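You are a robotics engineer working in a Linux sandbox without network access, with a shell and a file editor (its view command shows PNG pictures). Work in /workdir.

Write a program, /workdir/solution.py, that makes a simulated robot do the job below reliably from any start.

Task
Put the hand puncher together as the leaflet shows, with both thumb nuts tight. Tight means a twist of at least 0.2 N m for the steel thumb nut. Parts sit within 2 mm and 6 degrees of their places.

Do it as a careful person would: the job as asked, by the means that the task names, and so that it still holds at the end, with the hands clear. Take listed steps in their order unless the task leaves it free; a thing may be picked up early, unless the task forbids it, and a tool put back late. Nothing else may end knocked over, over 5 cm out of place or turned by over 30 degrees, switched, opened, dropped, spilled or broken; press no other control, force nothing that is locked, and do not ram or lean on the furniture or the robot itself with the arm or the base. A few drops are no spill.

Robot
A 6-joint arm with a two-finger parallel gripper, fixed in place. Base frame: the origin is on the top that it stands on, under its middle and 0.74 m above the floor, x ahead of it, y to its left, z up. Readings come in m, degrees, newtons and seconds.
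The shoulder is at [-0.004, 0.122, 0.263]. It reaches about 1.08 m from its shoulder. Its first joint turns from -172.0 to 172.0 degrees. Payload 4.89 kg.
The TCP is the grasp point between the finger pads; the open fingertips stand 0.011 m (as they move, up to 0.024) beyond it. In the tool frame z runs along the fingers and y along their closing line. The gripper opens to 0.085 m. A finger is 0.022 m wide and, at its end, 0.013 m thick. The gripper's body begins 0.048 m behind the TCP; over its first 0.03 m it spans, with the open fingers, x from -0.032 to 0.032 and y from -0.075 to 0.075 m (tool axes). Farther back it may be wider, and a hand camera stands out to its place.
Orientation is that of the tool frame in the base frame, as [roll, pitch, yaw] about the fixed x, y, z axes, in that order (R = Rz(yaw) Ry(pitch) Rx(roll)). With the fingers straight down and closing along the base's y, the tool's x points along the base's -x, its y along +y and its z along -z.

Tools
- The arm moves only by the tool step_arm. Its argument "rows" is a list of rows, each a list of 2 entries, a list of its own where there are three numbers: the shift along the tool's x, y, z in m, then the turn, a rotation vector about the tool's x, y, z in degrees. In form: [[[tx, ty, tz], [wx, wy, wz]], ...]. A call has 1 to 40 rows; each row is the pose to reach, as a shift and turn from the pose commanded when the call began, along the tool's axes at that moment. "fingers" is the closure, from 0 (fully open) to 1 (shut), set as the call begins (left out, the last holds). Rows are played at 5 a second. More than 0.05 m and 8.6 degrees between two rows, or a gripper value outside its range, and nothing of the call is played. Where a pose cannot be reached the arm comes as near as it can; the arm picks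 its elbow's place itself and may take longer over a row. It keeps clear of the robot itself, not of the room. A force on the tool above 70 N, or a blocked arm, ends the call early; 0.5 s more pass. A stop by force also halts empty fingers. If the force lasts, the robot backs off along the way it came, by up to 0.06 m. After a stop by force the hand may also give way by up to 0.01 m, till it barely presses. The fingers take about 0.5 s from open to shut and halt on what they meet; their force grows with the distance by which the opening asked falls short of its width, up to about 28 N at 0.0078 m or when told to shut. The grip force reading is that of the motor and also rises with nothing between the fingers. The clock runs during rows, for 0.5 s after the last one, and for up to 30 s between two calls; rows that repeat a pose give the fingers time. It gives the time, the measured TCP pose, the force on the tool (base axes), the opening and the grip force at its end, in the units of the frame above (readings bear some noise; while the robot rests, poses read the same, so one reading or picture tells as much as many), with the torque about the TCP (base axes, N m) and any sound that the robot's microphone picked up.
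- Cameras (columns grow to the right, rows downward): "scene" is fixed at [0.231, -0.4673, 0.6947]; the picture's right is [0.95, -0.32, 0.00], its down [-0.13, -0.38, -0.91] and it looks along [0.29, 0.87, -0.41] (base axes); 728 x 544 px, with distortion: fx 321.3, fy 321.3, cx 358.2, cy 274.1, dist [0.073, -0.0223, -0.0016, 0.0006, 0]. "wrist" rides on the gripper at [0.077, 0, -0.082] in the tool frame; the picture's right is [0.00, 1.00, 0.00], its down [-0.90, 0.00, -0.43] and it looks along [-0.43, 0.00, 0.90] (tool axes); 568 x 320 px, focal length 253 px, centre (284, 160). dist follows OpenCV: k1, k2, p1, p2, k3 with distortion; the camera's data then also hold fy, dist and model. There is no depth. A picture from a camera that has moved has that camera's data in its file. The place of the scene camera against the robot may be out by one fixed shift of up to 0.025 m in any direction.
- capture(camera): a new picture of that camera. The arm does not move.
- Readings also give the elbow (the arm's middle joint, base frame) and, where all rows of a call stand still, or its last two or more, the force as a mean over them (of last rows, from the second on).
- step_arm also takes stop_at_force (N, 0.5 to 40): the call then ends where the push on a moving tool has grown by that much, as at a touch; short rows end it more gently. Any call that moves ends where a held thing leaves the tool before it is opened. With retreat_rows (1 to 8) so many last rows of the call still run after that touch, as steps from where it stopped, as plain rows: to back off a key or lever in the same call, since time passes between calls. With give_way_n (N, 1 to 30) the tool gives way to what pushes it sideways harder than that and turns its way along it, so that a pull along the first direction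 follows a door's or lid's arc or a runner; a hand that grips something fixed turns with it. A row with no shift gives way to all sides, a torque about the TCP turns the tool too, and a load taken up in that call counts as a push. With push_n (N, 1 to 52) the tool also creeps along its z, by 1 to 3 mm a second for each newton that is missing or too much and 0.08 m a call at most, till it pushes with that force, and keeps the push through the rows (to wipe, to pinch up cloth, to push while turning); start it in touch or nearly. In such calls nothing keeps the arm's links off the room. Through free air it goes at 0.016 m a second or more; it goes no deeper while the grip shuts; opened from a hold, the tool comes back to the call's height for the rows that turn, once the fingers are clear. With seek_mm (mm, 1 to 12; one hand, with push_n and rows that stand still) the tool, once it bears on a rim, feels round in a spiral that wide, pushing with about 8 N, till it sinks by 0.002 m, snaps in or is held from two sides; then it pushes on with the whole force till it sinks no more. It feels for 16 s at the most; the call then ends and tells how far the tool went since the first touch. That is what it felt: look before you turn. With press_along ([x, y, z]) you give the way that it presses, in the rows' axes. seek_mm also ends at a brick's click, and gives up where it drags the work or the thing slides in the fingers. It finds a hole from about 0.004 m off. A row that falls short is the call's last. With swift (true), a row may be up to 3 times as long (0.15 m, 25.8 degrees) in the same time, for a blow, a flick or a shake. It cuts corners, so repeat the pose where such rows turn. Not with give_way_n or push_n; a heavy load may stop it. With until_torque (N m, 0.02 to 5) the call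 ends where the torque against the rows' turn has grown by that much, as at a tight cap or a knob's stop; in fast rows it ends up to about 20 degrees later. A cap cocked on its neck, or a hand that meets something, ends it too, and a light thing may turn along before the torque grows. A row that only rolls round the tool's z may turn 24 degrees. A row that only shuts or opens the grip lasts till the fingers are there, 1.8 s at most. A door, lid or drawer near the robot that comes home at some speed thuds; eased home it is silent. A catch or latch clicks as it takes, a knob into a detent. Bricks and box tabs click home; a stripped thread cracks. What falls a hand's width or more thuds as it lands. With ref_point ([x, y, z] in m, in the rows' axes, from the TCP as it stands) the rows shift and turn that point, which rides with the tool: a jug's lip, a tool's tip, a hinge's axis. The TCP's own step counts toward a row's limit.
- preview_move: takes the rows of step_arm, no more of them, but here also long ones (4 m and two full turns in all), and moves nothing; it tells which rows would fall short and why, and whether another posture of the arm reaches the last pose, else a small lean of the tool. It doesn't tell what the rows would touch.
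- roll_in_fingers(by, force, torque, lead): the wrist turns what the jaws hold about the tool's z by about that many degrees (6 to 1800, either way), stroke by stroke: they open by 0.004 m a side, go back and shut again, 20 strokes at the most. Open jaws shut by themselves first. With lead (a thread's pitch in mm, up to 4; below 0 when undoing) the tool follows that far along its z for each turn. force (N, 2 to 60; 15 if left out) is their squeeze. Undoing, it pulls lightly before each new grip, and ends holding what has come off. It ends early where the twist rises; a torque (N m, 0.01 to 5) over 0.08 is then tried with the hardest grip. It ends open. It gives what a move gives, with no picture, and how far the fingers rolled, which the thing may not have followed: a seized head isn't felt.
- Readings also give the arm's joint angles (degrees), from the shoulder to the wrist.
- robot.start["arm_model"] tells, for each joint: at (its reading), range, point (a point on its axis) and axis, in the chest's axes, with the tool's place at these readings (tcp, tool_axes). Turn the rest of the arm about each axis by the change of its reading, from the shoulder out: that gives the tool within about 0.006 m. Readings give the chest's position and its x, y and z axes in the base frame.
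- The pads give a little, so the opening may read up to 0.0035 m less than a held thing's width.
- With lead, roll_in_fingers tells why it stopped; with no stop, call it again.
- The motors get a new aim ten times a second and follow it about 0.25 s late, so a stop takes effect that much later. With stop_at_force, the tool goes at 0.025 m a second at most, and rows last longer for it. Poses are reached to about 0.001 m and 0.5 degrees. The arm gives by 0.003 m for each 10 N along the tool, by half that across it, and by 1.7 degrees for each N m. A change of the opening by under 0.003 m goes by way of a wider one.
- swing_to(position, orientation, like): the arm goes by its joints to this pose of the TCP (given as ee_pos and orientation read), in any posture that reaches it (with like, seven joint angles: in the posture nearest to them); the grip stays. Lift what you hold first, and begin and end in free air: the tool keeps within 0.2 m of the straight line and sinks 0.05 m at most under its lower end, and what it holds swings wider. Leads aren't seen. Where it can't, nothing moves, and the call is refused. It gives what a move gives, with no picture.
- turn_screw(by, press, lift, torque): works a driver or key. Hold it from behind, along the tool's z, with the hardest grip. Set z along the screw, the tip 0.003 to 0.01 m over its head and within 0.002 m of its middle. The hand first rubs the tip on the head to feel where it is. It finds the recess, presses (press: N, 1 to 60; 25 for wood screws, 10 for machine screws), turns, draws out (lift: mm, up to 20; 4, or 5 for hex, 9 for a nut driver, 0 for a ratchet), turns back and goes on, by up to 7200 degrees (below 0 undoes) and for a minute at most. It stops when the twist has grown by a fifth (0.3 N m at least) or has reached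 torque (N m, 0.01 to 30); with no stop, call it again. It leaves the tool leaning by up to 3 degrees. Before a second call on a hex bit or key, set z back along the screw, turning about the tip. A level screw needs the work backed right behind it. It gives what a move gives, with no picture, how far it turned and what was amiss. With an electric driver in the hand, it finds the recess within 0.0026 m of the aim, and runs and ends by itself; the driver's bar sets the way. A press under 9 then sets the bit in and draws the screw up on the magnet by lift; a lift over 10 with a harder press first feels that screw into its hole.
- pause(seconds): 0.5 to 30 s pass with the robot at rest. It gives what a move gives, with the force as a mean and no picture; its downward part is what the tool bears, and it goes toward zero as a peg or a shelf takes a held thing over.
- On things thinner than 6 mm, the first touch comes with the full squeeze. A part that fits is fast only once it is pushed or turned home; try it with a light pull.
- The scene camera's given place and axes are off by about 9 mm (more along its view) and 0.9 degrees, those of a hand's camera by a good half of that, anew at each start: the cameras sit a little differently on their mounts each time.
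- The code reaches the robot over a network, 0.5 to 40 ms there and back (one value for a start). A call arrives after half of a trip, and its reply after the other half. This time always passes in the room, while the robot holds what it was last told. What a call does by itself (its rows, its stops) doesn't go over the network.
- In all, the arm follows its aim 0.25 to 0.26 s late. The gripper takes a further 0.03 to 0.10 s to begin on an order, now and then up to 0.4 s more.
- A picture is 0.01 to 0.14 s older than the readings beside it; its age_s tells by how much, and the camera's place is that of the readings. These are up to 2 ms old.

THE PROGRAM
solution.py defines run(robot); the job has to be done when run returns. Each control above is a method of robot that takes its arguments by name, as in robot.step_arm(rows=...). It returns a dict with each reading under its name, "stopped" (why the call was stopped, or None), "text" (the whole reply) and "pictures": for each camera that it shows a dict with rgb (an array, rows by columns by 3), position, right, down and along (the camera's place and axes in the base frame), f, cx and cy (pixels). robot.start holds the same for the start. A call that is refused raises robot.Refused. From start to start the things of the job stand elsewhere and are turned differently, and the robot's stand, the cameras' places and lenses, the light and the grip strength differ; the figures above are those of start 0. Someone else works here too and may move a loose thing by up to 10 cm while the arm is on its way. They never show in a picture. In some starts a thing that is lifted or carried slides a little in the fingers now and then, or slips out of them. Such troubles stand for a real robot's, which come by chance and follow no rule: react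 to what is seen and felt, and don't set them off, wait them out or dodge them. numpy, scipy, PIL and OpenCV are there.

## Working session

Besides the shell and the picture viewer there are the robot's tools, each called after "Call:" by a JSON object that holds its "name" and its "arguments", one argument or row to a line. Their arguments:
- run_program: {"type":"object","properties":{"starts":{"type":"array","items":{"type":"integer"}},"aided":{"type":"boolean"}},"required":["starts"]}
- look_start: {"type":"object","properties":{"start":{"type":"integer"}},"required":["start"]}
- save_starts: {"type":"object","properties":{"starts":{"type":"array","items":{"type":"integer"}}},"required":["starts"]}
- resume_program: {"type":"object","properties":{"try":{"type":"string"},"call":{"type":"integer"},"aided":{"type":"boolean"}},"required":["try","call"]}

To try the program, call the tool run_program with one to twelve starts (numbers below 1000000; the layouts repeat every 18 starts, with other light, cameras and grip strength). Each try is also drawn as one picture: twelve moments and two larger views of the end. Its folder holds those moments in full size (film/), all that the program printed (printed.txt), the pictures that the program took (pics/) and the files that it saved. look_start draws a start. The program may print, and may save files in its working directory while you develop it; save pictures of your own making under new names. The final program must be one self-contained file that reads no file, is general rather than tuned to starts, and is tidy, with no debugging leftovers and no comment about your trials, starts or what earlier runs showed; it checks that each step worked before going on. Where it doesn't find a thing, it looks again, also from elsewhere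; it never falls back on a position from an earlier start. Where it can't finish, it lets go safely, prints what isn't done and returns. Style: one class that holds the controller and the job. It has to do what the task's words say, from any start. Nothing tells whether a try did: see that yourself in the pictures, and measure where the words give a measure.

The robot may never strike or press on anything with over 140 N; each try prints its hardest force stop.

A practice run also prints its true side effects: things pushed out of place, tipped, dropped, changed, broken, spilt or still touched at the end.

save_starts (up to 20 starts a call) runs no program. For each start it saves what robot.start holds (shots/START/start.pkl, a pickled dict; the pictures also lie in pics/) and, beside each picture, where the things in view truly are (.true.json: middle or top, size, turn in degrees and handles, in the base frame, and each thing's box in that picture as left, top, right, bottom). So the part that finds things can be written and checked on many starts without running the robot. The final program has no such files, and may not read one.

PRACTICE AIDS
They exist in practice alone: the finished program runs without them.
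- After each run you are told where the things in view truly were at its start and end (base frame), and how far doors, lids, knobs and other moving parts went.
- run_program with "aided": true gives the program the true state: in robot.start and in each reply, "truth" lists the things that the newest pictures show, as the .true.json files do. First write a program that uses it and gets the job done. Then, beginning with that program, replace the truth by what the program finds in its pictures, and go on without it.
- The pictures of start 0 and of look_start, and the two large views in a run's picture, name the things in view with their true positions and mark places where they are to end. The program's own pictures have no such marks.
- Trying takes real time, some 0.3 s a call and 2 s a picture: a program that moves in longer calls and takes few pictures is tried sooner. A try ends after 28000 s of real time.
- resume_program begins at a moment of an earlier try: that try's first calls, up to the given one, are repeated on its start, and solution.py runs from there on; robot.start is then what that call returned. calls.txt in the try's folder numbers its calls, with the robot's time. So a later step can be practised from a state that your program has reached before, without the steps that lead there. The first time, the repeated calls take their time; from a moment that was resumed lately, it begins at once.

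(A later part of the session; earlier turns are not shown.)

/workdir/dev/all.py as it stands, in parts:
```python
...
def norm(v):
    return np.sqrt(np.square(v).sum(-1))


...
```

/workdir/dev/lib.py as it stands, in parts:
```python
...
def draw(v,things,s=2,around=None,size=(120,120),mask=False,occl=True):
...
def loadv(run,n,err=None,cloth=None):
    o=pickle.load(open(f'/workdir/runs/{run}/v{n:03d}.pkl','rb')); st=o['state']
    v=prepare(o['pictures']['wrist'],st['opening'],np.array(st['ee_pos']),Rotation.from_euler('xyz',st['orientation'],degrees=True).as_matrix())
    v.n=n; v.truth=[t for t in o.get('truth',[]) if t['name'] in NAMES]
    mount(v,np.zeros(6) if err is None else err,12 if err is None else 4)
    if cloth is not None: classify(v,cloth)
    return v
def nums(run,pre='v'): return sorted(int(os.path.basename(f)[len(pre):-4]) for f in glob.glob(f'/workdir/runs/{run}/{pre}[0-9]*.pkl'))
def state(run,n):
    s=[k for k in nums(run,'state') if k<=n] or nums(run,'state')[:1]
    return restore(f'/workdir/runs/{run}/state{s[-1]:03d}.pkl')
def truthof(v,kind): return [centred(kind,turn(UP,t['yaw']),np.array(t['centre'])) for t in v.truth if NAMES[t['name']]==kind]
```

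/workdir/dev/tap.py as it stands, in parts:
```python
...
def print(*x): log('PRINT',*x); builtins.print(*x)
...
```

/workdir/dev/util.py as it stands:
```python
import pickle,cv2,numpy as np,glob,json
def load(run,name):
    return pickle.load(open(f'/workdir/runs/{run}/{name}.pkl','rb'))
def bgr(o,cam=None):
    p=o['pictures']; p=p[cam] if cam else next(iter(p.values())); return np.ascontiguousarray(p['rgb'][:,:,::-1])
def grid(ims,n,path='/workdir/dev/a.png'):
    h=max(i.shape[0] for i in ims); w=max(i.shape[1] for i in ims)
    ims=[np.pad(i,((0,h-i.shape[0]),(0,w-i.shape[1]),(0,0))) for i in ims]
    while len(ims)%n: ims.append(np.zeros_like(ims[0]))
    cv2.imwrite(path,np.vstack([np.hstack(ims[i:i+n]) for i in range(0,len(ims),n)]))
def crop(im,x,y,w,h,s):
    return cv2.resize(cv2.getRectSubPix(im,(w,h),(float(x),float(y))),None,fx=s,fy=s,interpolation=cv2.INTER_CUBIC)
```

Call:
{"name": "run_program", "arguments": {
  "starts": [27,21,20,23,25,33,34,35],
  "aided": true
}}

```text
start 27: the program ran to its end; ended at 636 s after 249 calls; force stops 0; side effects: none; picture: runs/010_start27/film.png
truly, at the start (base frame, m): hand punch base middle [0.526, -0.163, 0.027], turned 106.0 degrees; stop strip middle [0.811, -0.504, 0.016], turned 135.0 degrees; guide bar middle [0.729, -0.594, 0.014], turned -42.0 degrees; punch die middle [0.879, -0.626, 0.009], turned -162.0 degrees; rubber spring middle [0.589, -0.326, 0.01], turned -49.0 degrees; punch pin middle [0.585, -0.499, 0.024], turned 5.0 degrees; punch die middle [0.938, -0.563, 0.011], turned -139.0 degrees; rubber spring middle [0.643, -0.38, 0.01], turned 112.0 degrees; punch pin middle [0.487, -0.299, 0.024], turned -31.0 degrees; steel thumb nut middle [0.745, -0.284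, 0.008], turned -43.0 degrees; steel thumb nut middle [0.416, -0.369, 0.008], turned 9.0 degrees
truly, at the end (base frame, m): hand punch base middle [0.525, -0.163, 0.027], turned 106.0 degrees; stop strip middle [0.513, -0.167, 0.025], turned 106.0 degrees; guide bar middle [0.522, -0.165, 0.038], turned 106.0 degrees; punch die middle [0.879, -0.626, 0.009], turned -162.0 degrees; rubber spring middle [0.589, -0.326, 0.01], turned -49.0 degrees; punch pin middle [0.585, -0.499, 0.024], turned 5.0 degrees; punch die middle [0.938, -0.563, 0.011], turned -139.0 degrees; rubber spring middle [0.643, -0.38, 0.01], turned 112.0 degrees; punch pin middle [0.487, -0.299, 0.024], turned -31.0 degrees; steel thumb nut middle [0.525, -0.244, 0.052], turned -82.0 degrees; steel thumb nut middle [0.416, -0.369, 0.008], turned 9.0 degrees; punch parts board middle [0.778, -0.481, 0.021], turned 135.0 degrees; leaflet middle [0.533, -0.66, 0.133], turned 131.0 degrees
Setback: the strip is not between the fingers.
Setback: the strip is no longer in the fingers.

start 21: the program ran to its end; ended at 554 s after 214 calls; force stops 0; side effects: none; picture: runs/010_start21/film.png
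truly, at the start (base frame, m): hand punch base middle [0.445, 0.005, 0.027], turned -162.0 degrees; stop strip middle [0.93, 0.017, 0.016], turned 180.0 degrees; guide bar middle [0.965, -0.087, 0.016], turned 175.0 degrees; punch die middle [0.928, 0.065, 0.018], turned -64.0 degrees; rubber spring middle [0.739, 0.126, 0.01], turned -54.0 degrees; punch pin middle [0.906, 0.127, 0.024], turned 117.0 degrees; punch die middle [1.113, 0.048, 0.009], turned -151.0 degrees; rubber spring middle [0.64, 0.124, 0.01], turned -109.0 degrees; punch pin middle [0.636, -0.094, 0.024], turned -41.0 degrees; steel thumb nut middle [0.642, -0.006, 0.008], turned 168.0 degrees; steel thumb nut middle [0.762, -0.144, 0.008], turned -23.0 degrees; plate cleaner cap middle [0.55, -0.47, 0.231], turned -165.0 degrees; plate cleaner flip lid middle [0.558, -0.499, 0.254], turned to 125.0 degrees (shut 0.0, open 140.0); plate cleaner bottle middle [0.55, -0.47, 0.119], turned -165.0 degrees; leaflet middle [0.875, -0.344, 0.133], turned 171.0 degrees; large printing plate middle [0.276, -0.356, 0.0], turned -180.0 degrees
truly, at the end (base frame, m): hand punch base middle [0.444, 0.006, 0.027], turned -161.0 degrees; stop strip middle [0.449, -0.006, 0.025], turned -161.0 degrees; guide bar middle [0.444, 0.004, 0.038], turned -161.0 degrees; punch die middle [0.928, 0.065, 0.018], turned -64.0 degrees; rubber spring middle [0.739, 0.126, 0.01], turned -54.0 degrees; punch pin middle [0.906, 0.127, 0.024], turned 117.0 degrees; punch die middle [1.113, 0.048, 0.009], turned -151.0 degrees; rubber spring middle [0.64, 0.124, 0.01], turned -109.0 degrees; punch pin middle [0.636, -0.094, 0.024], turned -41.0 degrees; steel thumb nut middle [0.525, 0.011, 0.052], turned -106.0 degrees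; steel thumb nut middle [0.762, -0.144, 0.008], turned -23.0 degrees; punch parts board middle [0.89, 0.01, 0.021], turned -180.0 degrees; large printing plate middle [0.276, -0.356, 0.0], turned -180.0 degrees
truly, parts that move: plate cleaner flip lid turns from 0 (shut) to 140 (open) degrees: 125 at the start, 125 to 125 on the way, 125 at the end
Setback: the nut is no longer in the fingers.

start 20: the program ran to its end; ended at 642 s after 249 calls; force stops 0; side effects: none; picture: runs/010_start20/film.png
truly, at the start (base frame, m): hand punch base middle [0.541, -0.181, 0.027], turned -40.0 degrees; stop strip middle [0.902, -0.59, 0.014], turned 135.0 degrees; guide bar middle [0.756, -0.559, 0.016], turned 135.0 degrees; punch die middle [0.744, -0.627, 0.009], turned -57.0 degrees; rubber spring middle [0.601, -0.418, 0.01], turned 167.0 degrees; punch pin middle [0.556, -0.448, 0.024], turned 158.0 degrees; punch die middle [0.646, -0.318, 0.009], turned 143.0 degrees; rubber spring middle [0.825, -0.489, 0.019], turned -92.0 degrees; punch pin middle [0.924, -0.497, 0.033], turned 89.0 degrees; steel thumb nut middle [0.584, -0.334, 0.008], turned 81.0 degrees; steel thumb nut middle [0.696, -0.242, 0.008], turned -34.0 degrees
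truly, at the end (base frame, m): hand punch base middle [0.54, -0.181, 0.027], turned -40.0 degrees; guide bar middle [0.542, -0.179, 0.038], turned -41.0 degrees; punch die middle [0.744, -0.627, 0.009], turned -57.0 degrees; rubber spring middle [0.601, -0.418, 0.01], turned 167.0 degrees; punch pin middle [0.556, -0.448, 0.024], turned 158.0 degrees; punch die middle [0.646, -0.318, 0.009], turned 143.0 degrees; rubber spring middle [0.825, -0.489, 0.019], turned -92.0 degrees; punch pin middle [0.924, -0.498, 0.033], turned 89.0 degrees; steel thumb nut middle [0.495, -0.114, 0.052], turned 58.0 degrees; steel thumb nut middle [0.696, -0.242, 0.008], turned -34.0 degrees; punch parts board middle [0.778, -0.481, 0.021], turned 135.0 degrees
Setback: the bar is no longer in the fingers.

start 23: the program ran to its end; ended at 506 s after 189 calls; force stops 0; side effects: none; picture: runs/010_start23/film.png
truly, at the start (base frame, m): hand punch base middle [0.546, 0.025, 0.027], turned -90.0 degrees; stop strip middle [1.054, 0.066, 0.012], turned -173.0 degrees; guide bar middle [0.929, -0.125, 0.012], turned -9.0 degrees; punch die middle [0.804, -0.114, 0.009], turned 95.0 degrees; rubber spring middle [0.866, 0.051, 0.019], turned 155.0 degrees; punch pin middle [0.776, -0.04, 0.033], turned -70.0 degrees; punch die middle [0.971, 0.008, 0.018], turned 83.0 degrees; rubber spring middle [0.836, -0.021, 0.019], turned 111.0 degrees; punch pin middle [0.639, -0.077, 0.024], turned 161.0 degrees; steel thumb nut middle [0.793, 0.052, 0.017], turned 72.0 degrees; steel thumb nut middle [0.911, -0.031, 0.017], turned 111.0 degrees
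truly, at the end (base frame, m): hand punch base middle [0.544, 0.026, 0.027], turned -89.0 degrees; stop strip middle [0.557, 0.026, 0.025], turned -89.0 degrees; guide bar middle [0.547, 0.025, 0.038], turned -89.0 degrees; punch die middle [0.804, -0.114, 0.009], turned 95.0 degrees; rubber spring middle [0.866, 0.051, 0.019], turned 155.0 degrees; punch pin middle [0.776, -0.04, 0.033], turned -70.0 degrees; punch die middle [0.971, 0.008, 0.018], turned 83.0 degrees; rubber spring middle [0.836, -0.021, 0.019], turned 111.0 degrees; punch pin middle [0.639, -0.077, 0.024], turned 161.0 degrees; steel thumb nut middle [0.565, 0.104, 0.052], turned 62.0 degrees; steel thumb nut middle [0.911, -0.031, 0.017], turned 111.0 degrees; punch parts board middle [0.834, 0.019, 0.021], turned 178.0 degrees
truly, parts that move: plate cleaner flip lid turns from 0 (shut) to 140 (open) degrees: 125 at the start, 125 to 125 on the way, 125 at the end

start 25: the program ran to its end; ended at 495 s after 177 calls; force stops 0; side effects: none; picture: runs/010_start25/film.png
truly, at the start (base frame, m): hand punch base middle [0.484, 0.069, 0.027], turned 16.0 degrees; stop strip middle [0.986, -0.139, 0.007], turned -178.0 degrees; guide bar middle [0.936, -0.038, 0.016], turned 176.0 degrees; punch die middle [0.742, 0.058, 0.012], turned -110.0 degrees; rubber spring middle [0.912, 0.034, 0.019], turned -71.0 degrees; punch pin middle [0.662, -0.028, 0.024], turned -137.0 degrees; punch die middle [1.113, 0.06, 0.009], turned -83.0 degrees; rubber spring middle [0.591, -0.144, 0.01], turned 102.0 degrees; punch pin middle [0.54, -0.05, 0.024], turned -72.0 degrees; steel thumb nut middle [0.719, -0.044, 0.008], turned -156.0 degrees; steel thumb nut middle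 [0.834, -0.127, 0.008], turned 2.0 degrees; plate cleaner cap middle [0.55, -0.47, 0.231], turned -165.0 degrees; plate cleaner bottle middle [0.55, -0.47, 0.119], turned -165.0 degrees; large printing plate middle [0.275, -0.357, 0.0], turned -180.0 degrees; leaflet middle [0.821, -0.295, 0.133], turned 177.0 degrees
truly, at the end (base frame, m): hand punch base middle [0.483, 0.07, 0.027], turned 17.0 degrees; stop strip middle [0.478, 0.082, 0.025], turned 16.0 degrees; guide bar middle [0.481, 0.073, 0.038], turned 17.0 degrees; punch die middle [0.742, 0.058, 0.012], turned -110.0 degrees; rubber spring middle [0.912, 0.034, 0.019], turned -71.0 degrees; punch pin middle [0.662, -0.028, 0.024], turned -137.0 degrees; punch die middle [1.113, 0.06, 0.009], turned -83.0 degrees; rubber spring middle [0.591, -0.144, 0.01], turned 102.0 degrees; punch pin middle [0.512, -0.12, 0.024], turned 30.0 degrees; steel thumb nut middle [0.402, 0.069, 0.052], turned -178.0 degrees; steel thumb nut middle [0.834, -0.127, 0.008], turned 2.0 degrees

start 33: the program ran to its end; ended at 504 s after 191 calls; force stops 0; side effects: none; picture: runs/010_start33/film.png
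truly, at the start (base frame, m): hand punch base middle [0.616, 0.027, 0.027], turned -93.0 degrees; stop strip middle [1.091, 0.145, 0.012], turned -150.0 degrees; guide bar middle [0.93, -0.011, 0.016], turned 180.0 degrees; punch die middle [0.974, -0.096, 0.009], turned -154.0 degrees; rubber spring middle [0.703, 0.162, 0.01], turned -71.0 degrees; punch pin middle [0.926, 0.123, 0.033], turned 86.0 degrees; punch die middle [0.823, 0.046, 0.018], turned -1.0 degrees; rubber spring middle [0.7, 0.081, 0.01], turned -136.0 degrees; punch pin middle [0.525, 0.036, 0.024], turned 109.0 degrees; steel thumb nut middle [0.787, 0.18, 0.008], turned 20.0 degrees; steel thumb nut middle [0.701, 0.021, 0.008], turned -178.0 degrees; punch parts board middle [0.89, 0.06, 0.021], turned 180.0 degrees
truly, at the end (base frame, m): hand punch base middle [0.615, 0.027, 0.027], turned -93.0 degrees; stop strip middle [0.628, 0.027, 0.025], turned -93.0 degrees; guide bar middle [0.619, 0.027, 0.038], turned -93.0 degrees; punch die middle [0.974, -0.096, 0.009], turned -154.0 degrees; rubber spring middle [0.703, 0.162, 0.01], turned -71.0 degrees; punch pin middle [0.926, 0.123, 0.033], turned 86.0 degrees; punch die middle [0.823, 0.046, 0.018], turned -1.0 degrees; rubber spring middle [0.7, 0.081, 0.01], turned -136.0 degrees; punch pin middle [0.525, 0.036, 0.024], turned 109.0 degrees; steel thumb nut middle [0.787, 0.18, 0.008], turned 20.0 degrees; steel thumb nut middle [0.641, 0.104, 0.052], turned 159.0 degrees; punch parts board middle [0.89, 0.06, 0.021], turned 180.0 degrees

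start 34: the program ran to its end; ended at 1362 s after 481 calls; force stops 0; side effects: none; picture: runs/010_start34/film.png
truly, at the start (base frame, m): hand punch base middle [0.597, -0.198, 0.027], turned 24.0 degrees; stop strip middle [0.907, -0.499, 0.016], turned 136.0 degrees; guide bar middle [0.88, -0.625, 0.016], turned 165.0 degrees; punch die middle [0.8, -0.369, 0.018], turned 123.0 degrees; rubber spring middle [0.722, -0.242, 0.01], turned 177.0 degrees; punch pin middle [0.742, -0.446, 0.035], turned 136.0 degrees; punch die middle [0.782, -0.469, 0.018], turned -129.0 degrees; rubber spring middle [0.728, -0.551, 0.01], turned -48.0 degrees; punch pin middle [0.615, -0.465, 0.024], turned 42.0 degrees; steel thumb nut middle [0.853, -0.32, 0.017], turned -95.0 degrees; steel thumb nut middle [0.68, -0.407, 0.008], turned -179.0 degrees
truly, at the end (base frame, m): hand punch base middle [0.596, -0.197, 0.027], turned 23.0 degrees; stop strip middle [0.59, -0.185, 0.025], turned 22.0 degrees; guide bar middle [0.594, -0.193, 0.038], turned 23.0 degrees; punch die middle [0.8, -0.369, 0.018], turned 123.0 degrees; rubber spring middle [0.722, -0.242, 0.01], turned 177.0 degrees; punch pin middle [0.742, -0.447, 0.035], turned 136.0 degrees; punch die middle [0.782, -0.469, 0.018], turned -129.0 degrees; rubber spring middle [0.728, -0.551, 0.01], turned -48.0 degrees; punch pin middle [0.615, -0.465, 0.024], turned 42.0 degrees; steel thumb nut middle [0.515, -0.207, 0.052], turned -139.0 degrees; steel thumb nut middle [0.68, -0.407, 0.008], turned -179.0 degrees; large printing plate middle [0.155, -0.305, 0.0], turned 135.0 degrees; punch parts board middle [0.873, -0.477, 0.021], turned 136.0 degrees
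Setback: no loose strip was found.
Setback: the leaflet is nowhere to be seen.
Setback: the strip is not between the fingers.
Setback: no loose strip was found.
Setback: no loose strip was found.

start 35: the program ran to its end; ended at 518 s after 191 calls; force stops 0; side effects: none; picture: runs/010_start35/film.png
truly, at the start (base frame, m): hand punch base middle [0.501, 0.112, 0.027], turned 130.0 degrees; stop strip middle [1.075, 0.166, 0.013], turned 42.0 degrees; guide bar middle [0.93, 0.039, 0.016], turned 180.0 degrees; punch die middle [0.9, -0.034, 0.009], turned 97.0 degrees; rubber spring middle [0.799, 0.168, 0.019], turned -75.0 degrees; punch pin middle [0.958, -0.054, 0.024], turned 45.0 degrees; punch die middle [0.616, -0.067, 0.009], turned -123.0 degrees; rubber spring middle [0.819, 0.227, 0.01], turned 2.0 degrees; punch pin middle [0.742, 0.14, 0.033], turned -25.0 degrees; steel thumb nut middle [0.668, 0.0, 0.008], turned 132.0 degrees; steel thumb nut middle [0.665, 0.198, 0.008], turned -26.0 degrees
truly, at the end (base frame, m): hand punch base middle [0.5, 0.112, 0.027], turned 130.0 degrees; stop strip middle [0.491, 0.105, 0.025], turned 130.0 degrees; guide bar middle [0.497, 0.11, 0.038], turned 130.0 degrees; punch die middle [0.9, -0.034, 0.009], turned 97.0 degrees; rubber spring middle [0.799, 0.168, 0.019], turned -75.0 degrees; punch pin middle [0.958, -0.054, 0.024], turned 45.0 degrees; punch die middle [0.616, -0.067, 0.009], turned -123.0 degrees; rubber spring middle [0.819, 0.227, 0.01], turned 2.0 degrees; punch pin middle [0.742, 0.14, 0.033], turned -25.0 degrees; steel thumb nut middle [0.668, 0.0, 0.008], turned 132.0 degrees; steel thumb nut middle [0.533, 0.038, 0.052], turned 127.0 degrees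; punch parts board middle [0.89, 0.11, 0.021], turned 180.0 degrees; large printing plate middle [0.275, -0.257, 0.0], turned -180.0 degrees; plate cleaner bottle middle [0.55, -0.37, 0.119], turned -165.0 degrees; leaflet middle [0.861, -0.258, 0.133], turned -169.0 degrees; plate cleaner cap middle [0.55, -0.37, 0.231], turned -165.0 degrees
truly, parts that move: plate cleaner flip lid turns from 0 (shut) to 140 (open) degrees: 125 at the start, 125 to 125 on the way, 125 at the end
```

```bash
cd /workdir; for s in 27 21 20 23 25 33 34 35; do echo == $s; grep -E "TORQUE|roll_in" runs/010_start$s/log.txt | sed 's/the twist at the wrist rose to the torque asked for/TQ/; s/TORQUE//; s/, / /g' | cut -c1-160; done; grep TEXT runs/010_start27/log.txt
```

```text
== 27
#185 482s     roll_in_fingers  None 1170.0 [0.5 0.1 0.2]
#186 556s     roll_in_fingers  TQ 980.0 [-0.8 -0.7  0.6]
#200 573s  2.5 0 (24.7 0.026 [-1.2 -3.4 0.7]) [-0.02 0.12 0.2 0.2 0.19 0.22 0.11 0.1 0.04 0.07 0.16]
#216 593s  2.5 -40 (24.4 0.0259 [-5.2 -5.5 0.8]) [0.03 0.26 0.22 0.16 0.14 0.08 0.0 0.05 0.19 0.2 0.15]
#232 614s  6 0 (25.3 0.027 [-1.8 -1.5 1.3]) [-0.04 0.01 0.04 0.16 0.14 0.16 0.15 0.11 0.11 0.01 0.02]
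#248 634s  1 0 (24.5 0.0268 [-0.8 0.2 1.8]) [0.01 0.03 0.03 0.13 0.19 0.23 0.17 0.1 0.13 0.04 0.07]
== 21
#149 372s     roll_in_fingers  None 1130.0 [ 0.6 -0.2 -0.5]
#150 441s     roll_in_fingers  None 1070.0 [0.1 0.3 0.4]
#151 471s     roll_in_fingers  TQ 185.0 [ 0.  -0.7 -0.4]
#166 492s  2.5 0 (27.8 0.0258 [-2.6 1.3 0.1]) [0.01 0.17 0.18 0.12 0.21 0.14 0.22 0.18 0.17 0.11 0.06]
#181 510s  2.5 -40 (27.6 0.0265 [-1.5 3.5 1.7]) [-0.03 0.12 0.27 0.24 0.17 0.07 0.17 0.08 0.07 0.18 0.24]
#197 532s  6 0 (27.5 0.0268 [0.1 0.9 -0.4]) [-0.02 0.02 0.1 0.03 0.18 0.29 0.26 0.14 0.12 0.04 0.01]
#213 553s  1 0 (27.9 0.0268 [-0.5 -0.2 0.7]) [-0.02 0.12 0.07 0.13 0.07 -0.01 0.0 0.15 0.08 0.13 0.13]
== 20
#186 473s     roll_in_fingers  None 1040.0 [0.6 0.3 0.2]
#187 543s     roll_in_fingers  None 1080.0 [ 0.3 -0.4 -0.3]
#188 563s     roll_in_fingers  TQ 32.0 [-0.5  0.  -0.4]
#202 581s  2.5 0 (20.9 0.026 [-4.3 0.4 0.2]) [-0.02 0.1 0.12 0.18 0.24 0.2 0.14 0.13 0.1 0.1 0.02]
#216 598s  2.5 -40 (20.8 0.0262 [-1.4 0.6 0.1]) [-0.02 0.16 0.2 0.14 0.21 0.05 0.05 0.02 0.01 0.1 0.33]
#232 620s  6 0 (20.6 0.0266 [-2.9 0.0 -0.3]) [0.05 0.12 0.05 -0.01 0.07 0.2 0.17 0.14 0.11 0.0 0.05]
#248 641s  1 0 (20.7 0.0265 [-2.9 -1.0 0.8]) [0.0 0.12 0.05 0.06 0.1 0.12 0.08 0.16 0.12 0.11 0.1]
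== 23
#122 333s     roll_in_fingers  None 1060.0 [ 0.6 -0.4  0.8]
#123 401s     roll_in_fingers  None 1080.0 [ 0.2 -0.6 -0.7]
#124 421s     roll_in_fingers  TQ 12.0 [-0.6 -0.2 -0.1]
#140 442s  2.5 0 (20.5 0.0261 [-4.5 2.4 0.4]) [0.0 0.07 0.13 0.16 0.17 0.22 0.17 0.12 0.18 0.09 0.08]
#156 462s  2.5 -40 (20.8 0.0262 [-3.1 5.6 1.4]) [-0.05 0.07 0.17 0.21 0.15 0.14 0.09 0.11 0.1 0.14 0.24]
#172 483s  6 0 (20.5 0.0268 [-4.0 1.3 -0.6]) [0.06 0.13 0.17 0.07 0.06 0.21 0.19 0.19 0.14 0.1 0.08]
#188 505s  1 0 (21.0 0.0268 [-4.1 2.1 0.9]) [0.03 0.17 0.13 0.04 0.06 0.19 0.25 0.1 0.16 0.12 0.07]
== 25
#110 309s     roll_in_fingers  None 890.0 [0.1 0.7 0.2]
#111 378s     roll_in_fingers  None 1080.0 [-0.3  0.6 -0.6]
#112 411s     roll_in_fingers  TQ 97.0 [0.9 0.8 0.3]
#128 432s  2.5 0 (25.8 0.026 [-4.8 0.1 0.6]) [0.01 0.03 0.03 0.04 0.05 0.03 0.01 0.02 0.03 0.03 0.01]
#144 451s  2.5 -40 (25.6 0.026 [-5.7 2.8 -0.1]) [0.0 0.0 0.03 0.03 0.0 0.01 0.03 0.05 0.04 -0.01 0.03]
#160 472s  6 0 (25.4 0.0271 [-5.1 0.0 0.5]) [0.02 -0.01 0.04 0.06 0.11 0.1 0.11 0.13 0.13 0.09 0.01]
#176 493s  1 0 (25.7 0.0268 [-5.9 0.8 1.1]) [-0.01 0.12 0.06 0.11 0.05 0.19 0.29 0.23 0.15 0.17 0.11]
== 33
#125 341s     roll_in_fingers  None 1210.0 [ 0.  -0.3  0.4]
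#126 417s     roll_in_fingers  TQ 955.0 [ 0.1  0.2 -0.1]
#142 438s  2.5 0 (31.3 0.0264 [-0.7 0.0 -0.8]) [-0.02 0.08 0.09 0.08 0.17 0.18 0.26 0.3 0.34 0.28 0.25]
#158 458s  2.5 -40 (30.3 0.027 [-0.3 3.2 0.2]) [0.0 0.13 0.17 0.08 0.12 0.26 0.33 0.25 0.26 0.1 0.11]
#174 480s  6 0 (31.0 0.0257 [-3.4 0.6 0.6]) [0.02 0.31 0.3 0.23 0.16 0.14 0.11 0.08 0.24 0.37 0.3]
#190 502s  1 0 (31.3 0.026 [-5.7 0.2 2.0]) [-0.02 0.28 0.32 0.26 0.28 0.19 0.16 0.09 0.22 0.32 0.27]
== 34
#417 1188s     roll_in_fingers  None 940.0 [ 0.  -0.4 -0.3]
#418 1257s     roll_in_fingers  None 1080.0 [0.  0.6 0.8]
#419 1280s     roll_in_fingers  TQ 135.0 [ 0.   1.4 -0.3]
#433 1297s  2.5 0 (30.5 0.026 [2.3 1.4 0.5]) [0.02 0.08 0.15 0.23 0.21 0.25 0.31 0.21 0.2 0.1 0.12]
#448 1316s  2.5 -40 (30.6 0.0271 [-1.8 0.3 1.3]) [-0.05 -0.06 0.15 0.23 0.27 0.21 0.19 0.14 0.08 0.06 0.16]
#464 1340s  6 0 (31.0 0.027 [1.5 -4.1 -0.2]) [0.05 0.15 0.23 0.12 -0.1 0.22 0.35 0.3 0.2 0.21 0.1]
#480 1361s  1 0 (30.8 0.0269 [0.9 1.0 0.9]) [0.03 0.22 0.17 0.1 0.1 0.15 0.24 0.3 0.17 0.22 0.16]
== 35
#126 338s     roll_in_fingers  None 1070.0 [-0.4 -0.5 -0.2]
#127 407s     roll_in_fingers  None 1080.0 [-0.3 -0.8  0.5]
#128 437s     roll_in_fingers  TQ 183.0 [-0.5  0.   0.6]
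#144 458s  2.5 0 (20.8 0.0263 [-5.2 0.4 1.6]) [0.02 0.13 0.16 0.23 0.19 0.13 0.15 0.09 0.13 0.05 0.08]
#160 479s  2.5 -40 (21.2 0.0261 [0.5 -0.4 -0.5]) [-0.03 0.18 0.17 0.14 0.11 0.08 0.06 -0.03 0.18 0.19 0.2]
#176 500s  6 0 (20.9 0.027 [0.8 -1.3 1.3]) [-0.02 0.07 0.03 0.11 0.22 0.18 0.18 0.15 0.16 0.11 0.0]
#190 517s  1 0 (20.9 0.0267 [-3.3 0.3 -0.5]) [0.02 0.09 0.07 0.12 0.26 0.18 0.23 0.14 0.15 0.13 0.05]
#186 556s TEXT time_s: 555.9 | ee_pos: [0.5256, -0.2444, 0.0695] | orientation: [-179.5, -0.8, 125.6] | ft_force: [-0.8, -0.7, 0.6] | mean force: [0.11, -0.07, 0.08] | wrist_torque: [0.0, 0.01, 0.0] | opening: 0.04 | grip_force: 0.0 | joint angles: [-42.3, 27.5, 0.0, 118.9, 145.5, 90.4, 12.1] | elbow: [0.209, -0.1282, 0.6423] | chest position: [-0.0, 0.0002, 0.2631] | chest axes: [[1.0, 0.0, 0.0], [0.0, 1.0, 0.0], [0.0, 0.0, 1.0]] | fingers rolled: 980.0 | strokes: 8 | stopped: the twist at the wrist rose to the torque asked for
```

```bash
cd /workdir && grep -h "step_arm" runs/010_start*/log.txt | grep -v "seek" | cut -c1-120 | head; sed -n 120,126p runs/010_start23/calls.txt | cut -c1-150; cat > solution.py <<'EOF'
import numpy as np
def run(robot):
    p=np.array(robot.start['ee_pos'])
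    def yaw():
        T=[t for t in robot.capture(camera='wrist')['truth'] if 'nut' in t['name']]
        return min(T,key=lambda t:np.linalg.norm(np.array(t['centre'])-p))['yaw']
    def roll(a,n=2,hold=0,**k):
        rows=[[[0,0,0],[0,0,a*(i+1)/n]] for i in range(n)]
        return robot.step_arm(rows=rows+[rows[-1]]*hold,**k)
    def show(tag,o): print(tag,'tool %.1f nut %d tq %.2f open %.1f grip %.1f f %s'%(o['orientation'][2],yaw(),o['wrist_torque'][2],o['opening']*1000,o['grip_force'],o['ft_force']),str(o['stopped'])[:90],o.get('fingers rolled',''))
    print(robot.start['joint angles'],yaw())
    show('shut',roll(0,2,fingers=1))
    show('back',roll(-40,8))
    for k in range(20): show('step',roll(5,2))
    show('open',roll(0,2,fingers=.55)); show('back',roll(-100,6))
    for tq in (0.2,0.25,0.3,0.35):
        show('roll %.2f'%tq,robot.roll_in_fingers(by=120,force=15,torque=tq,lead=0.01))
    show('back',roll(-60,6))
    for n in (12,6,3):
        show('shut',roll(0,2,fingers=1)); show('fast %d'%n,roll(60,n,until_torque=0.5)); show('open',roll(0,2,fingers=.55)); roll(-60,6)
EOF
```

```text
#92 212s     step_arm  stopped in row 9: the held thing left the tool; the commanded pose is   [-0.1  0.   0.8]
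#99 219s     step_arm  stopped in row 8: the held thing left the tool; the commanded pose is   [-0.5 -0.3 -0.6]
#83 198s     step_arm  stopped in row 17: the held thing left the tool; the commanded pose is  [0.8 0.3 1.1]
120 269.2 s step_arm
121 270.7 s step_arm
122 333.0 s roll_in_fingers
123 401.4 s roll_in_fingers
124 420.8 s roll_in_fingers
125 421.7 s step_arm
126 424.8 s step_arm
```

Call:
{"name": "resume_program", "arguments": {
  "try": "010_start23",
  "call": 123,
  "aided": true
}}

```text
start 23: the program ran to its end; ended at 500 s after 80 calls; force stops 0; side effects: none; picture: runs/011_start23/film.png
truly, at the start (base frame, m): hand punch base middle [0.546, 0.025, 0.027], turned -90.0 degrees; stop strip middle [1.054, 0.066, 0.012], turned -173.0 degrees; guide bar middle [0.929, -0.125, 0.012], turned -9.0 degrees; punch die middle [0.804, -0.114, 0.009], turned 95.0 degrees; rubber spring middle [0.866, 0.051, 0.019], turned 155.0 degrees; punch pin middle [0.776, -0.04, 0.033], turned -70.0 degrees; punch die middle [0.971, 0.008, 0.018], turned 83.0 degrees; rubber spring middle [0.836, -0.021, 0.019], turned 111.0 degrees; punch pin middle [0.639, -0.077, 0.024], turned 161.0 degrees; steel thumb nut middle [0.793, 0.052, 0.017], turned 72.0 degrees; steel thumb nut middle [0.911, -0.031, 0.017], turned 111.0 degrees
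truly, at the end (base frame, m): hand punch base middle [0.543, 0.017, 0.027], turned -90.0 degrees; stop strip middle [0.556, 0.018, 0.025], turned -90.0 degrees; guide bar middle [0.546, 0.017, 0.038], turned -90.0 degrees; punch die middle [0.804, -0.114, 0.009], turned 95.0 degrees; rubber spring middle [0.866, 0.051, 0.019], turned 155.0 degrees; punch pin middle [0.776, -0.04, 0.033], turned -70.0 degrees; punch die middle [0.971, 0.008, 0.018], turned 83.0 degrees; rubber spring middle [0.836, -0.021, 0.019], turned 111.0 degrees; punch pin middle [0.639, -0.077, 0.024], turned 161.0 degrees; steel thumb nut middle [0.564, 0.095, 0.052], turned 62.0 degrees; steel thumb nut middle [0.911, -0.031, 0.017], turned 111.0 degrees; punch parts board middle [0.834, 0.019, 0.021], turned 178.0 degrees
 115 tq 0.03 open 25.8 grip 20.9 f [-0.1, 0.4, 0.3] None 
step tool 34.9 nut 110 tq 0.03 open 25.8 grip 21.0 f [0.5, 0.7, 0.6] None 
step tool 30.0 nut 105 tq 0.02 open 25.8 grip 20.5 f [1.6, -3.5, 2.8] None 
step tool 25.1 nut 100 tq 0.01 open 25.8 grip 21.5 f [-0.9, -0.9, 2.5] None 
step tool 20.1 nut 95 tq 0.04 open 25.8 grip 20.9 f [1.5, -3.8, 1.6] None 
step tool 15.0 nut 90 tq 0.06 open 25.8 grip 21.0 f [-1.4, -4.3, 0.3] None 
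step tool 10.0 nut 85 tq 0.08 open 25.8 grip 20.3 f [0.3, -0.2, -0.9] None 
step tool 5.1 nut 80 tq 0.08 open 25.8 grip 20.6 f [-0.3, 0.2, 0.1] None 
step tool 1.7 nut 77 tq 0.14 open 25.8 grip 20.6 f [0.8, 2.6, -0.5] None 
step tool 1.0 nut 77 tq 0.09 open 25.8 grip 20.9 f [2.1, 8.7, 0.3] None 
step tool 0.7 nut 77 tq 0.08 open 25.8 grip 21.0 f [0.7, 16.6, -0.2] None 
step tool 0.1 nut 76 tq 0.04 open 26.5 grip 21.1 f [2.1, 18.3, 0.3] None 
step tool -0.3 nut 76 tq 0.03 open 26.5 grip 20.4 f [1.7, 19.0, -0.7] None 
step tool -0.6 nut 76 tq 0.04 open 26.5 grip 20.9 f [3.0, 16.5, -0.3] None 
step tool -1.0 nut 76 tq 0.02 open 26.5 grip 20.8 f [2.8, 16.7, 0.1] None 
open tool -1.0 nut 76 tq 0.00 open 38.4 grip 0.1 f [-0.3, 0.0, -0.4] None 
back tool 98.9 nut 76 tq -0.01 open 38.4 grip 0.0 f [-0.3, -0.7, 0.5] None 
roll 0.20 tool 86.5 nut 71 tq 0.00 open 40.3 grip 0.0 f [0.8, -0.5, 0.0] the twist at the wrist rose to the torque asked for 11.0
roll 0.25 tool 80.7 nut 66 tq 0.03 open 40.3 grip 0.0 f [0.4, 0.0, -0.3] the twist at the wrist rose to the torque asked for 2.0
roll 0.30 tool 75.7 nut 63 tq 0.00 open 40.3 grip 0.0 f [1.5, -0.2, 0.0] the twist at the wrist rose to the torque asked for 2.0
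roll 0.35 tool 76.4 nut 63 tq 0.02 open 39.2 grip 0.2 f [-0.2, 0.2, 0.7] None 120.0
back tool 136.3 nut 63 tq -0.02 open 39.2 grip 0.1 f [0.2, -0.3, -0.1] None 
shut tool 136.3 nut 63 tq 0.03 open 26.7 grip 20.5 f [-4.6, -1.9, 1.7] None 
fast 12 tool 76.7 nut 62 tq 0.23 open 26.0 grip 21.0 f [1.6, 0.3, -0.6] None 
open tool 76.1 nut 62 tq -0.02 open 38.6 grip 0.0 f [-0.7, 0.0, 0.2] None 
shut tool 136.3 nut 62 tq 0.01 open 25.8 grip 21.0 f [-3.2, -3.4, 0.9] None 
fast 6 tool 76.3 nut 62 tq 0.12 open 25.8 grip 20.7 f [-0.2, 0.5, -0.2] None 
open tool 76.3 nut 62 tq 0.03 open 38.4 grip 0.1 f [-0.5, 0.9, -0.1] None 
shut tool 136.3 nut 62 tq 0.03 open 26.2 grip 20.2 f [-4.0, -4.1, -0.5] None 
fast 3 tool 76.6 nut 62 tq 0.25 open 26.2 grip 20.8 f [-0.5, -0.4, 0.3] None 
open tool 76.0 nut 62 tq 0.00 open 38.5 grip 0.2 f [0.4, -0.4, 0.2] None
```

```bash
cd /workdir && for s in 27 21 20 23 25 33 35; do grep -E "PRINT|!!|follow_slide False|set_down|choose_grasp None|seated None" runs/010_start$s/log.txt | grep -v "^#[0-9]* 1[0-9]s overview\|see_held" | sed "s/^/$s /; s/board.*leaflet [^,]*, //" | cut -c1-150; done; echo; grep -v "locate_base\|see_held\|overview\|seated\|TORQ\|TEXT" runs/010_start34/log.txt | sed "s/board.*leaflet/lf/" | cut -c1-190 | head -50
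```

```text
27 #42 101s PRINT Setback: the strip is not between the fingers.
27 #55 127s seated None | support 0.11 colour 0.02 !!strip t1/0 d[-296.4 336.6 8.9] y-28.9 off [-0.02 -1.3   0.44] cpu0
27 #83 198s PRINT Setback: the strip is no longer in the fingers.
27 #96 223s seated None | support 0.09 colour 0.02 !!strip t0/0 d[-276.8 245.1 7.1] y-11.0 off [-0.16 -0.4  -1.35] cpu0
21 #99 219s PRINT Setback: the nut is no longer in the fingers.
21 #112 243s seated None | support 0.27 colour 0.92 !!nut t1/0 d[-118.8 19.5 44.0] off [-0.35  0.28 -0.45] cpu0
20 #48 116s set_down at [ 490.57 -380.59    5.21] tilt 0 low 4.9 cpu0
20 #92 212s PRINT Setback: the bar is no longer in the fingers.
20 #105 237s seated None | support 0.30 colour 0.42 !!bar t4/0 d[-215.5 379.5 17.9] y-175.3 off [-1.9  -0.48 -4.08] cpu0
20 #141 323s set_down at [ 445.04 -305.02    4.09] tilt 0 low 3.8 cpu0
23 #46 118s set_down at [ 610.48 -164.2     0.08] tilt 0 low -0.3 cpu0
33 #48 124s set_down at [459.37 116.03   0.33] tilt 0 low 0.3 cpu1
35 #49 120s set_down at [730.42 -89.39   0.45] tilt 0 low 0.1 cpu0

#16 31s calibrate_camera [  0.63   3.21 -13.27] [ 0.33 -0.01 -0.63] base t0/0 d[0.1 -0.6 -0.1] y-0.2 cpu1
#59 139s survey lf 0.63 t0/0 d[-0.1 -4.5 -0.5] y0.1, bar 0.82 t0/0 d[-0.8 0.1 0.0] y0.2, nut 0.74 t0/0 d[-0.4 -0.2 -0.5] cpu108
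#59 139s PRINT Setback: no loose strip was found.
#66 181s PRINT Setback: the leaflet is nowhere to be seen.
#91 221s survey lf 0.61 t0/0 d[-0.1 -4.5 -0.5] y0.2, strip 0.66 t0/0 d[-0.5 -0.4 -0.5] y-0.2, bar 0.79 t0/0 d[-1.1 0.2 0.0] y0.3, nut 0.76 t0/0 d[0.0 0.1 -0.5] cpu18
#97 248s inspect strip 0.68 t0/0 d[-0.2 -0.4 -0.5] y-0.5 r1.04 cpu3
#97 248s choose_grasp direct True lean 15 slant 15 open 36 cost 1.44 cpu0
#103 262s PRINT Setback: the strip is not between the fingers.
#158 386s survey lf 0.63 t0/0 d[-0.3 -4.2 -0.5] y0.1, bar 0.81 t0/0 d[-0.9 0.2 0.0] y0.1, nut 0.76 t0/0 d[-0.6 -0.3 -0.5] cpu98
#158 386s PRINT Setback: no loose strip was found.
#211 536s survey lf 0.61 t0/0 d[-0.3 -4.3 -0.5] y0.2, bar 0.77 t0/0 d[-0.8 0.2 0.0] y0.2, nut 0.78 t0/0 d[-0.5 -0.3 -0.5] cpu93
#211 536s PRINT Setback: no loose strip was found.
#236 604s survey lf 0.62 t0/0 d[-0.1 -4.6 -0.5] y0.2, strip 0.59 t0/0 d[0.2 0.3 -0.5] y0.1, bar 0.79 t0/0 d[-1.1 0.1 0.0] y0.1, nut 0.76 t0/0 d[-0.2 0.3 -0.5] cpu18
#242 630s inspect strip 0.63 t0/0 d[0.2 0.3 -0.5] y-0.1 r1.04 cpu3
#242 630s choose_grasp direct False lean 21 slant 21 open 36 cost 1.28 cpu2
#250 647s pick support 0.56 open 22.1 strip t0/0 d[-0.0 0.0 -0.4] y-0.4 arm [ 0.34 -0.75 -0.08] cpu1
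#254 661s set_down at [ 670.03 -320.35    0.48] tilt 0 low 0.2 cpu0
#261 673s inspect strip 0.71 t0/0 d[-0.2 -0.6 -0.5] y-0.6 r0.74 cpu3
#261 673s choose_grasp direct True lean 0 slant 0 open 36 cost 0.38 cpu0
#268 688s pick support 0.80 open 21.7 strip t0/0 d[0.0 0.2 -0.3] y0.3 arm [ 0.29  0.82 -0.12] cpu1
#272 699s follow_slide True strip t0/0 d[-0.1 -0.3 3.8] y-0.2 cpu0
#276 727s     step_arm seek None  [5.8 1.7 4.9]
#278 734s     step_arm seek stopped in row 2: it sank and bears again, or is held from two sides;   [-0.7 -1.  -0.4]
#280 739s     step_arm seek stopped in row 2: it sank and bears again, or is held from two sides;   [ 1.   0.4 -1.1]
#281 740s lower_into False [-0.35  0.62  3.82] cpu0
#285 747s follow_slide True strip t0/1 d[-0.1 -0.2 3.5] y0.5 cpu0
#289 769s     step_arm seek stopped in row 2: it sank and bears again, or is held from two sides;   [-1.8 -0.5  2.1]
#291 787s     step_arm seek None  [-0.4 11.2  4.4]
#293 792s     step_arm seek stopped in row 2: it sank and bears again, or is held from two sides;   [ 0.2  0.  -0.3]
#294 794s lower_into False [-0.27  0.26  2.31] cpu0
#298 801s follow_slide True strip t0/0 d[-0.4 -0.3 2.2] y-0.1 cpu0
#302 812s     step_arm seek stopped in row 2: it sank and bears again, or is held from two sides;   [-0.1  0.4  0. ]
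#304 830s     step_arm seek None  [ 0.9 -6.2  3.9]
#306 848s     step_arm seek None  [ 4.4 -1.4  0.6]
#307 850s lower_into True [-0.7   0.8   0.41] cpu0
#321 879s inspect bar 0.72 t1/0 d[-1.0 0.3 0.6] y-0.1 r1.08 cpu4
#321 879s choose_grasp direct False lean 33 slant 33 open 86 cost 6.41 cpu8
#329 905s pick support 0.11 open 62.1 bar t0/0 d[-1.3 1.7 0.6] y13.0 arm [ 0.83 -1.55  4.3 ] cpu1
#333 920s set_down at [ 624.54 -339.88    3.73] tilt 0 low 3.6 cpu1
#340 934s inspect !!bar 0.45 t8/0 d[-8.3 -6.4 3.9] y-0.3 r0.71 cpu3
#340 934s choose_grasp direct True lean 8 slant 0 open 72 cost 0.57 cpu0
#348 951s pick support 0.42 open 58.7 !!bar t8/0 d[-8.2 -6.1 3.8] y-0.5 arm [-0.06 -0.12  0.81] cpu1
#351 957s follow_slide True !!bar t0/6 d[-8.6 -3.7 4.1] y0.0 cpu0
#355 980s     step_arm seek None  [ 0.5 -0.2 -1.2]
#357 997s     step_arm seek None  [-1.   0.1  3.6]
#359 1015s     step_arm seek None  [-1.3  1.2  1.5]
#360 1016s lower_into False [ 4.53  2.21 22.29] cpu0
#364 1022s follow_slide False !!bar t0/0 d[-8.8 -3.3 -0.5] y-0.4 cpu0
#369 1036s set_down at [ 669.45 -320.62   -0.79] tilt 0 low -1.1 cpu0
#376 1048s inspect bar 0.74 t0/0 d[0.2 0.2 1.2] y-0.0 r0.75 cpu3
```

```bash
cd /workdir/dev && grep -E "^#(268|272|285|298) " ../runs/010_start34/log.txt | cut -c1-170; cat > v11.py <<'EOF'
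from lib import *
run='010_start34'; a=state(run,100); print(a.cloth,nums(run)[:16])
V=[loadv(run,k,a.mount_error,a.cloth) for k in (8,26,95,340)]
f=lambda m: np.uint8(255*m)
tile([np.ascontiguousarray(v.rgb[:,:,::-1]) for v in V[:3]]+[f(np.dstack([v.colour['white'],v.colour['wood'],v.colour['cloth']])) for v in V[:3]]+[draw(V[3],truthof(V[3],'bar'),1),f(np.dstack([V[3].colour['steel']]*3)),draw(loadv(run,272,a.mount_error),[],1)],3)
EOF
python3 v11.py
```

```text
#268 688s see_held [-0.26 -0.1   0.77] [-0.01  0.66 -0.19] model: strip t0/0 d[0.0 0.2 -0.3] y0.3 open 21.7 cpu0
#268 688s pick support 0.80 open 21.7 strip t0/0 d[0.0 0.2 -0.3] y0.3 arm [ 0.29  0.82 -0.12] cpu1
#272 699s see_held [-0.57 -0.09 -0.49] [-0.03 -3.17 -0.13] model: strip t0/0 d[-0.1 -0.3 3.8] y-0.2 open 21.7 cpu0
#272 699s follow_slide True strip t0/0 d[-0.1 -0.3 3.8] y-0.2 cpu0
#272 699s locate_base support 0.84 base t0/0 d[-0.2 -0.6 -0.1] y-0.3 cpu0
#285 747s see_held [-0.31  0.   -0.68] [-0.02 -2.75  0.07] model: strip t0/1 d[-0.1 -0.2 3.5] y0.5 open 21.7 cpu0
#285 747s follow_slide True strip t0/1 d[-0.1 -0.2 3.5] y0.5 cpu0
#285 747s locate_base support 0.84 base t0/0 d[-0.2 -0.6 -0.1] y-0.3 cpu0
#298 801s see_held [ 0.96  0.09 -1.26] [-0.01 -2.37  0.36] model: strip t0/0 d[-0.4 -0.3 2.2] y-0.1 open 21.9 cpu0
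#298 801s follow_slide True strip t0/0 d[-0.4 -0.3 2.2] y-0.1 cpu0
#298 801s locate_base support 0.85 base t0/0 d[0.2 -0.6 -0.1] y-0.3 cpu0
[ 15.575   6.711 455.507] [4, 6, 8, 10, 12, 14, 16, 19, 21, 23, 25, 27, 29, 31, 33, 35]Traceback (most recent call last):
  File "/workdir/dev/v11.py", line 3, in <module>
    V=[loadv(run,k,a.mount_error,a.cloth) for k in (8,26,95,340)]
       ~~~~~^^^^^^^^^^^^^^^^^^^^^^^^^^^^^
  File "/workdir/dev/lib.py", line 44, in loadv
    o=pickle.load(open(f'/workdir/runs/{run}/v{n:03d}.pkl','rb')); st=o['state']
                  ~~~~^^^^^^^^^^^^^^^^^^^^^^^^^^^^^^^^^^^^^^^^^^
FileNotFoundError: [Errno 2] No such file or directory: '/workdir/runs/010_start34/v026.pkl'
```

```bash
cd /workdir/dev && sed -i 's/(8,26,95,340)/(8,27,95,340)/' v11.py && python3 v11.py
```

```text
[ 15.575   6.711 455.507] [4, 6, 8, 10, 12, 14, 16, 19, 21, 23, 25, 27, 29, 31, 33, 35]
```

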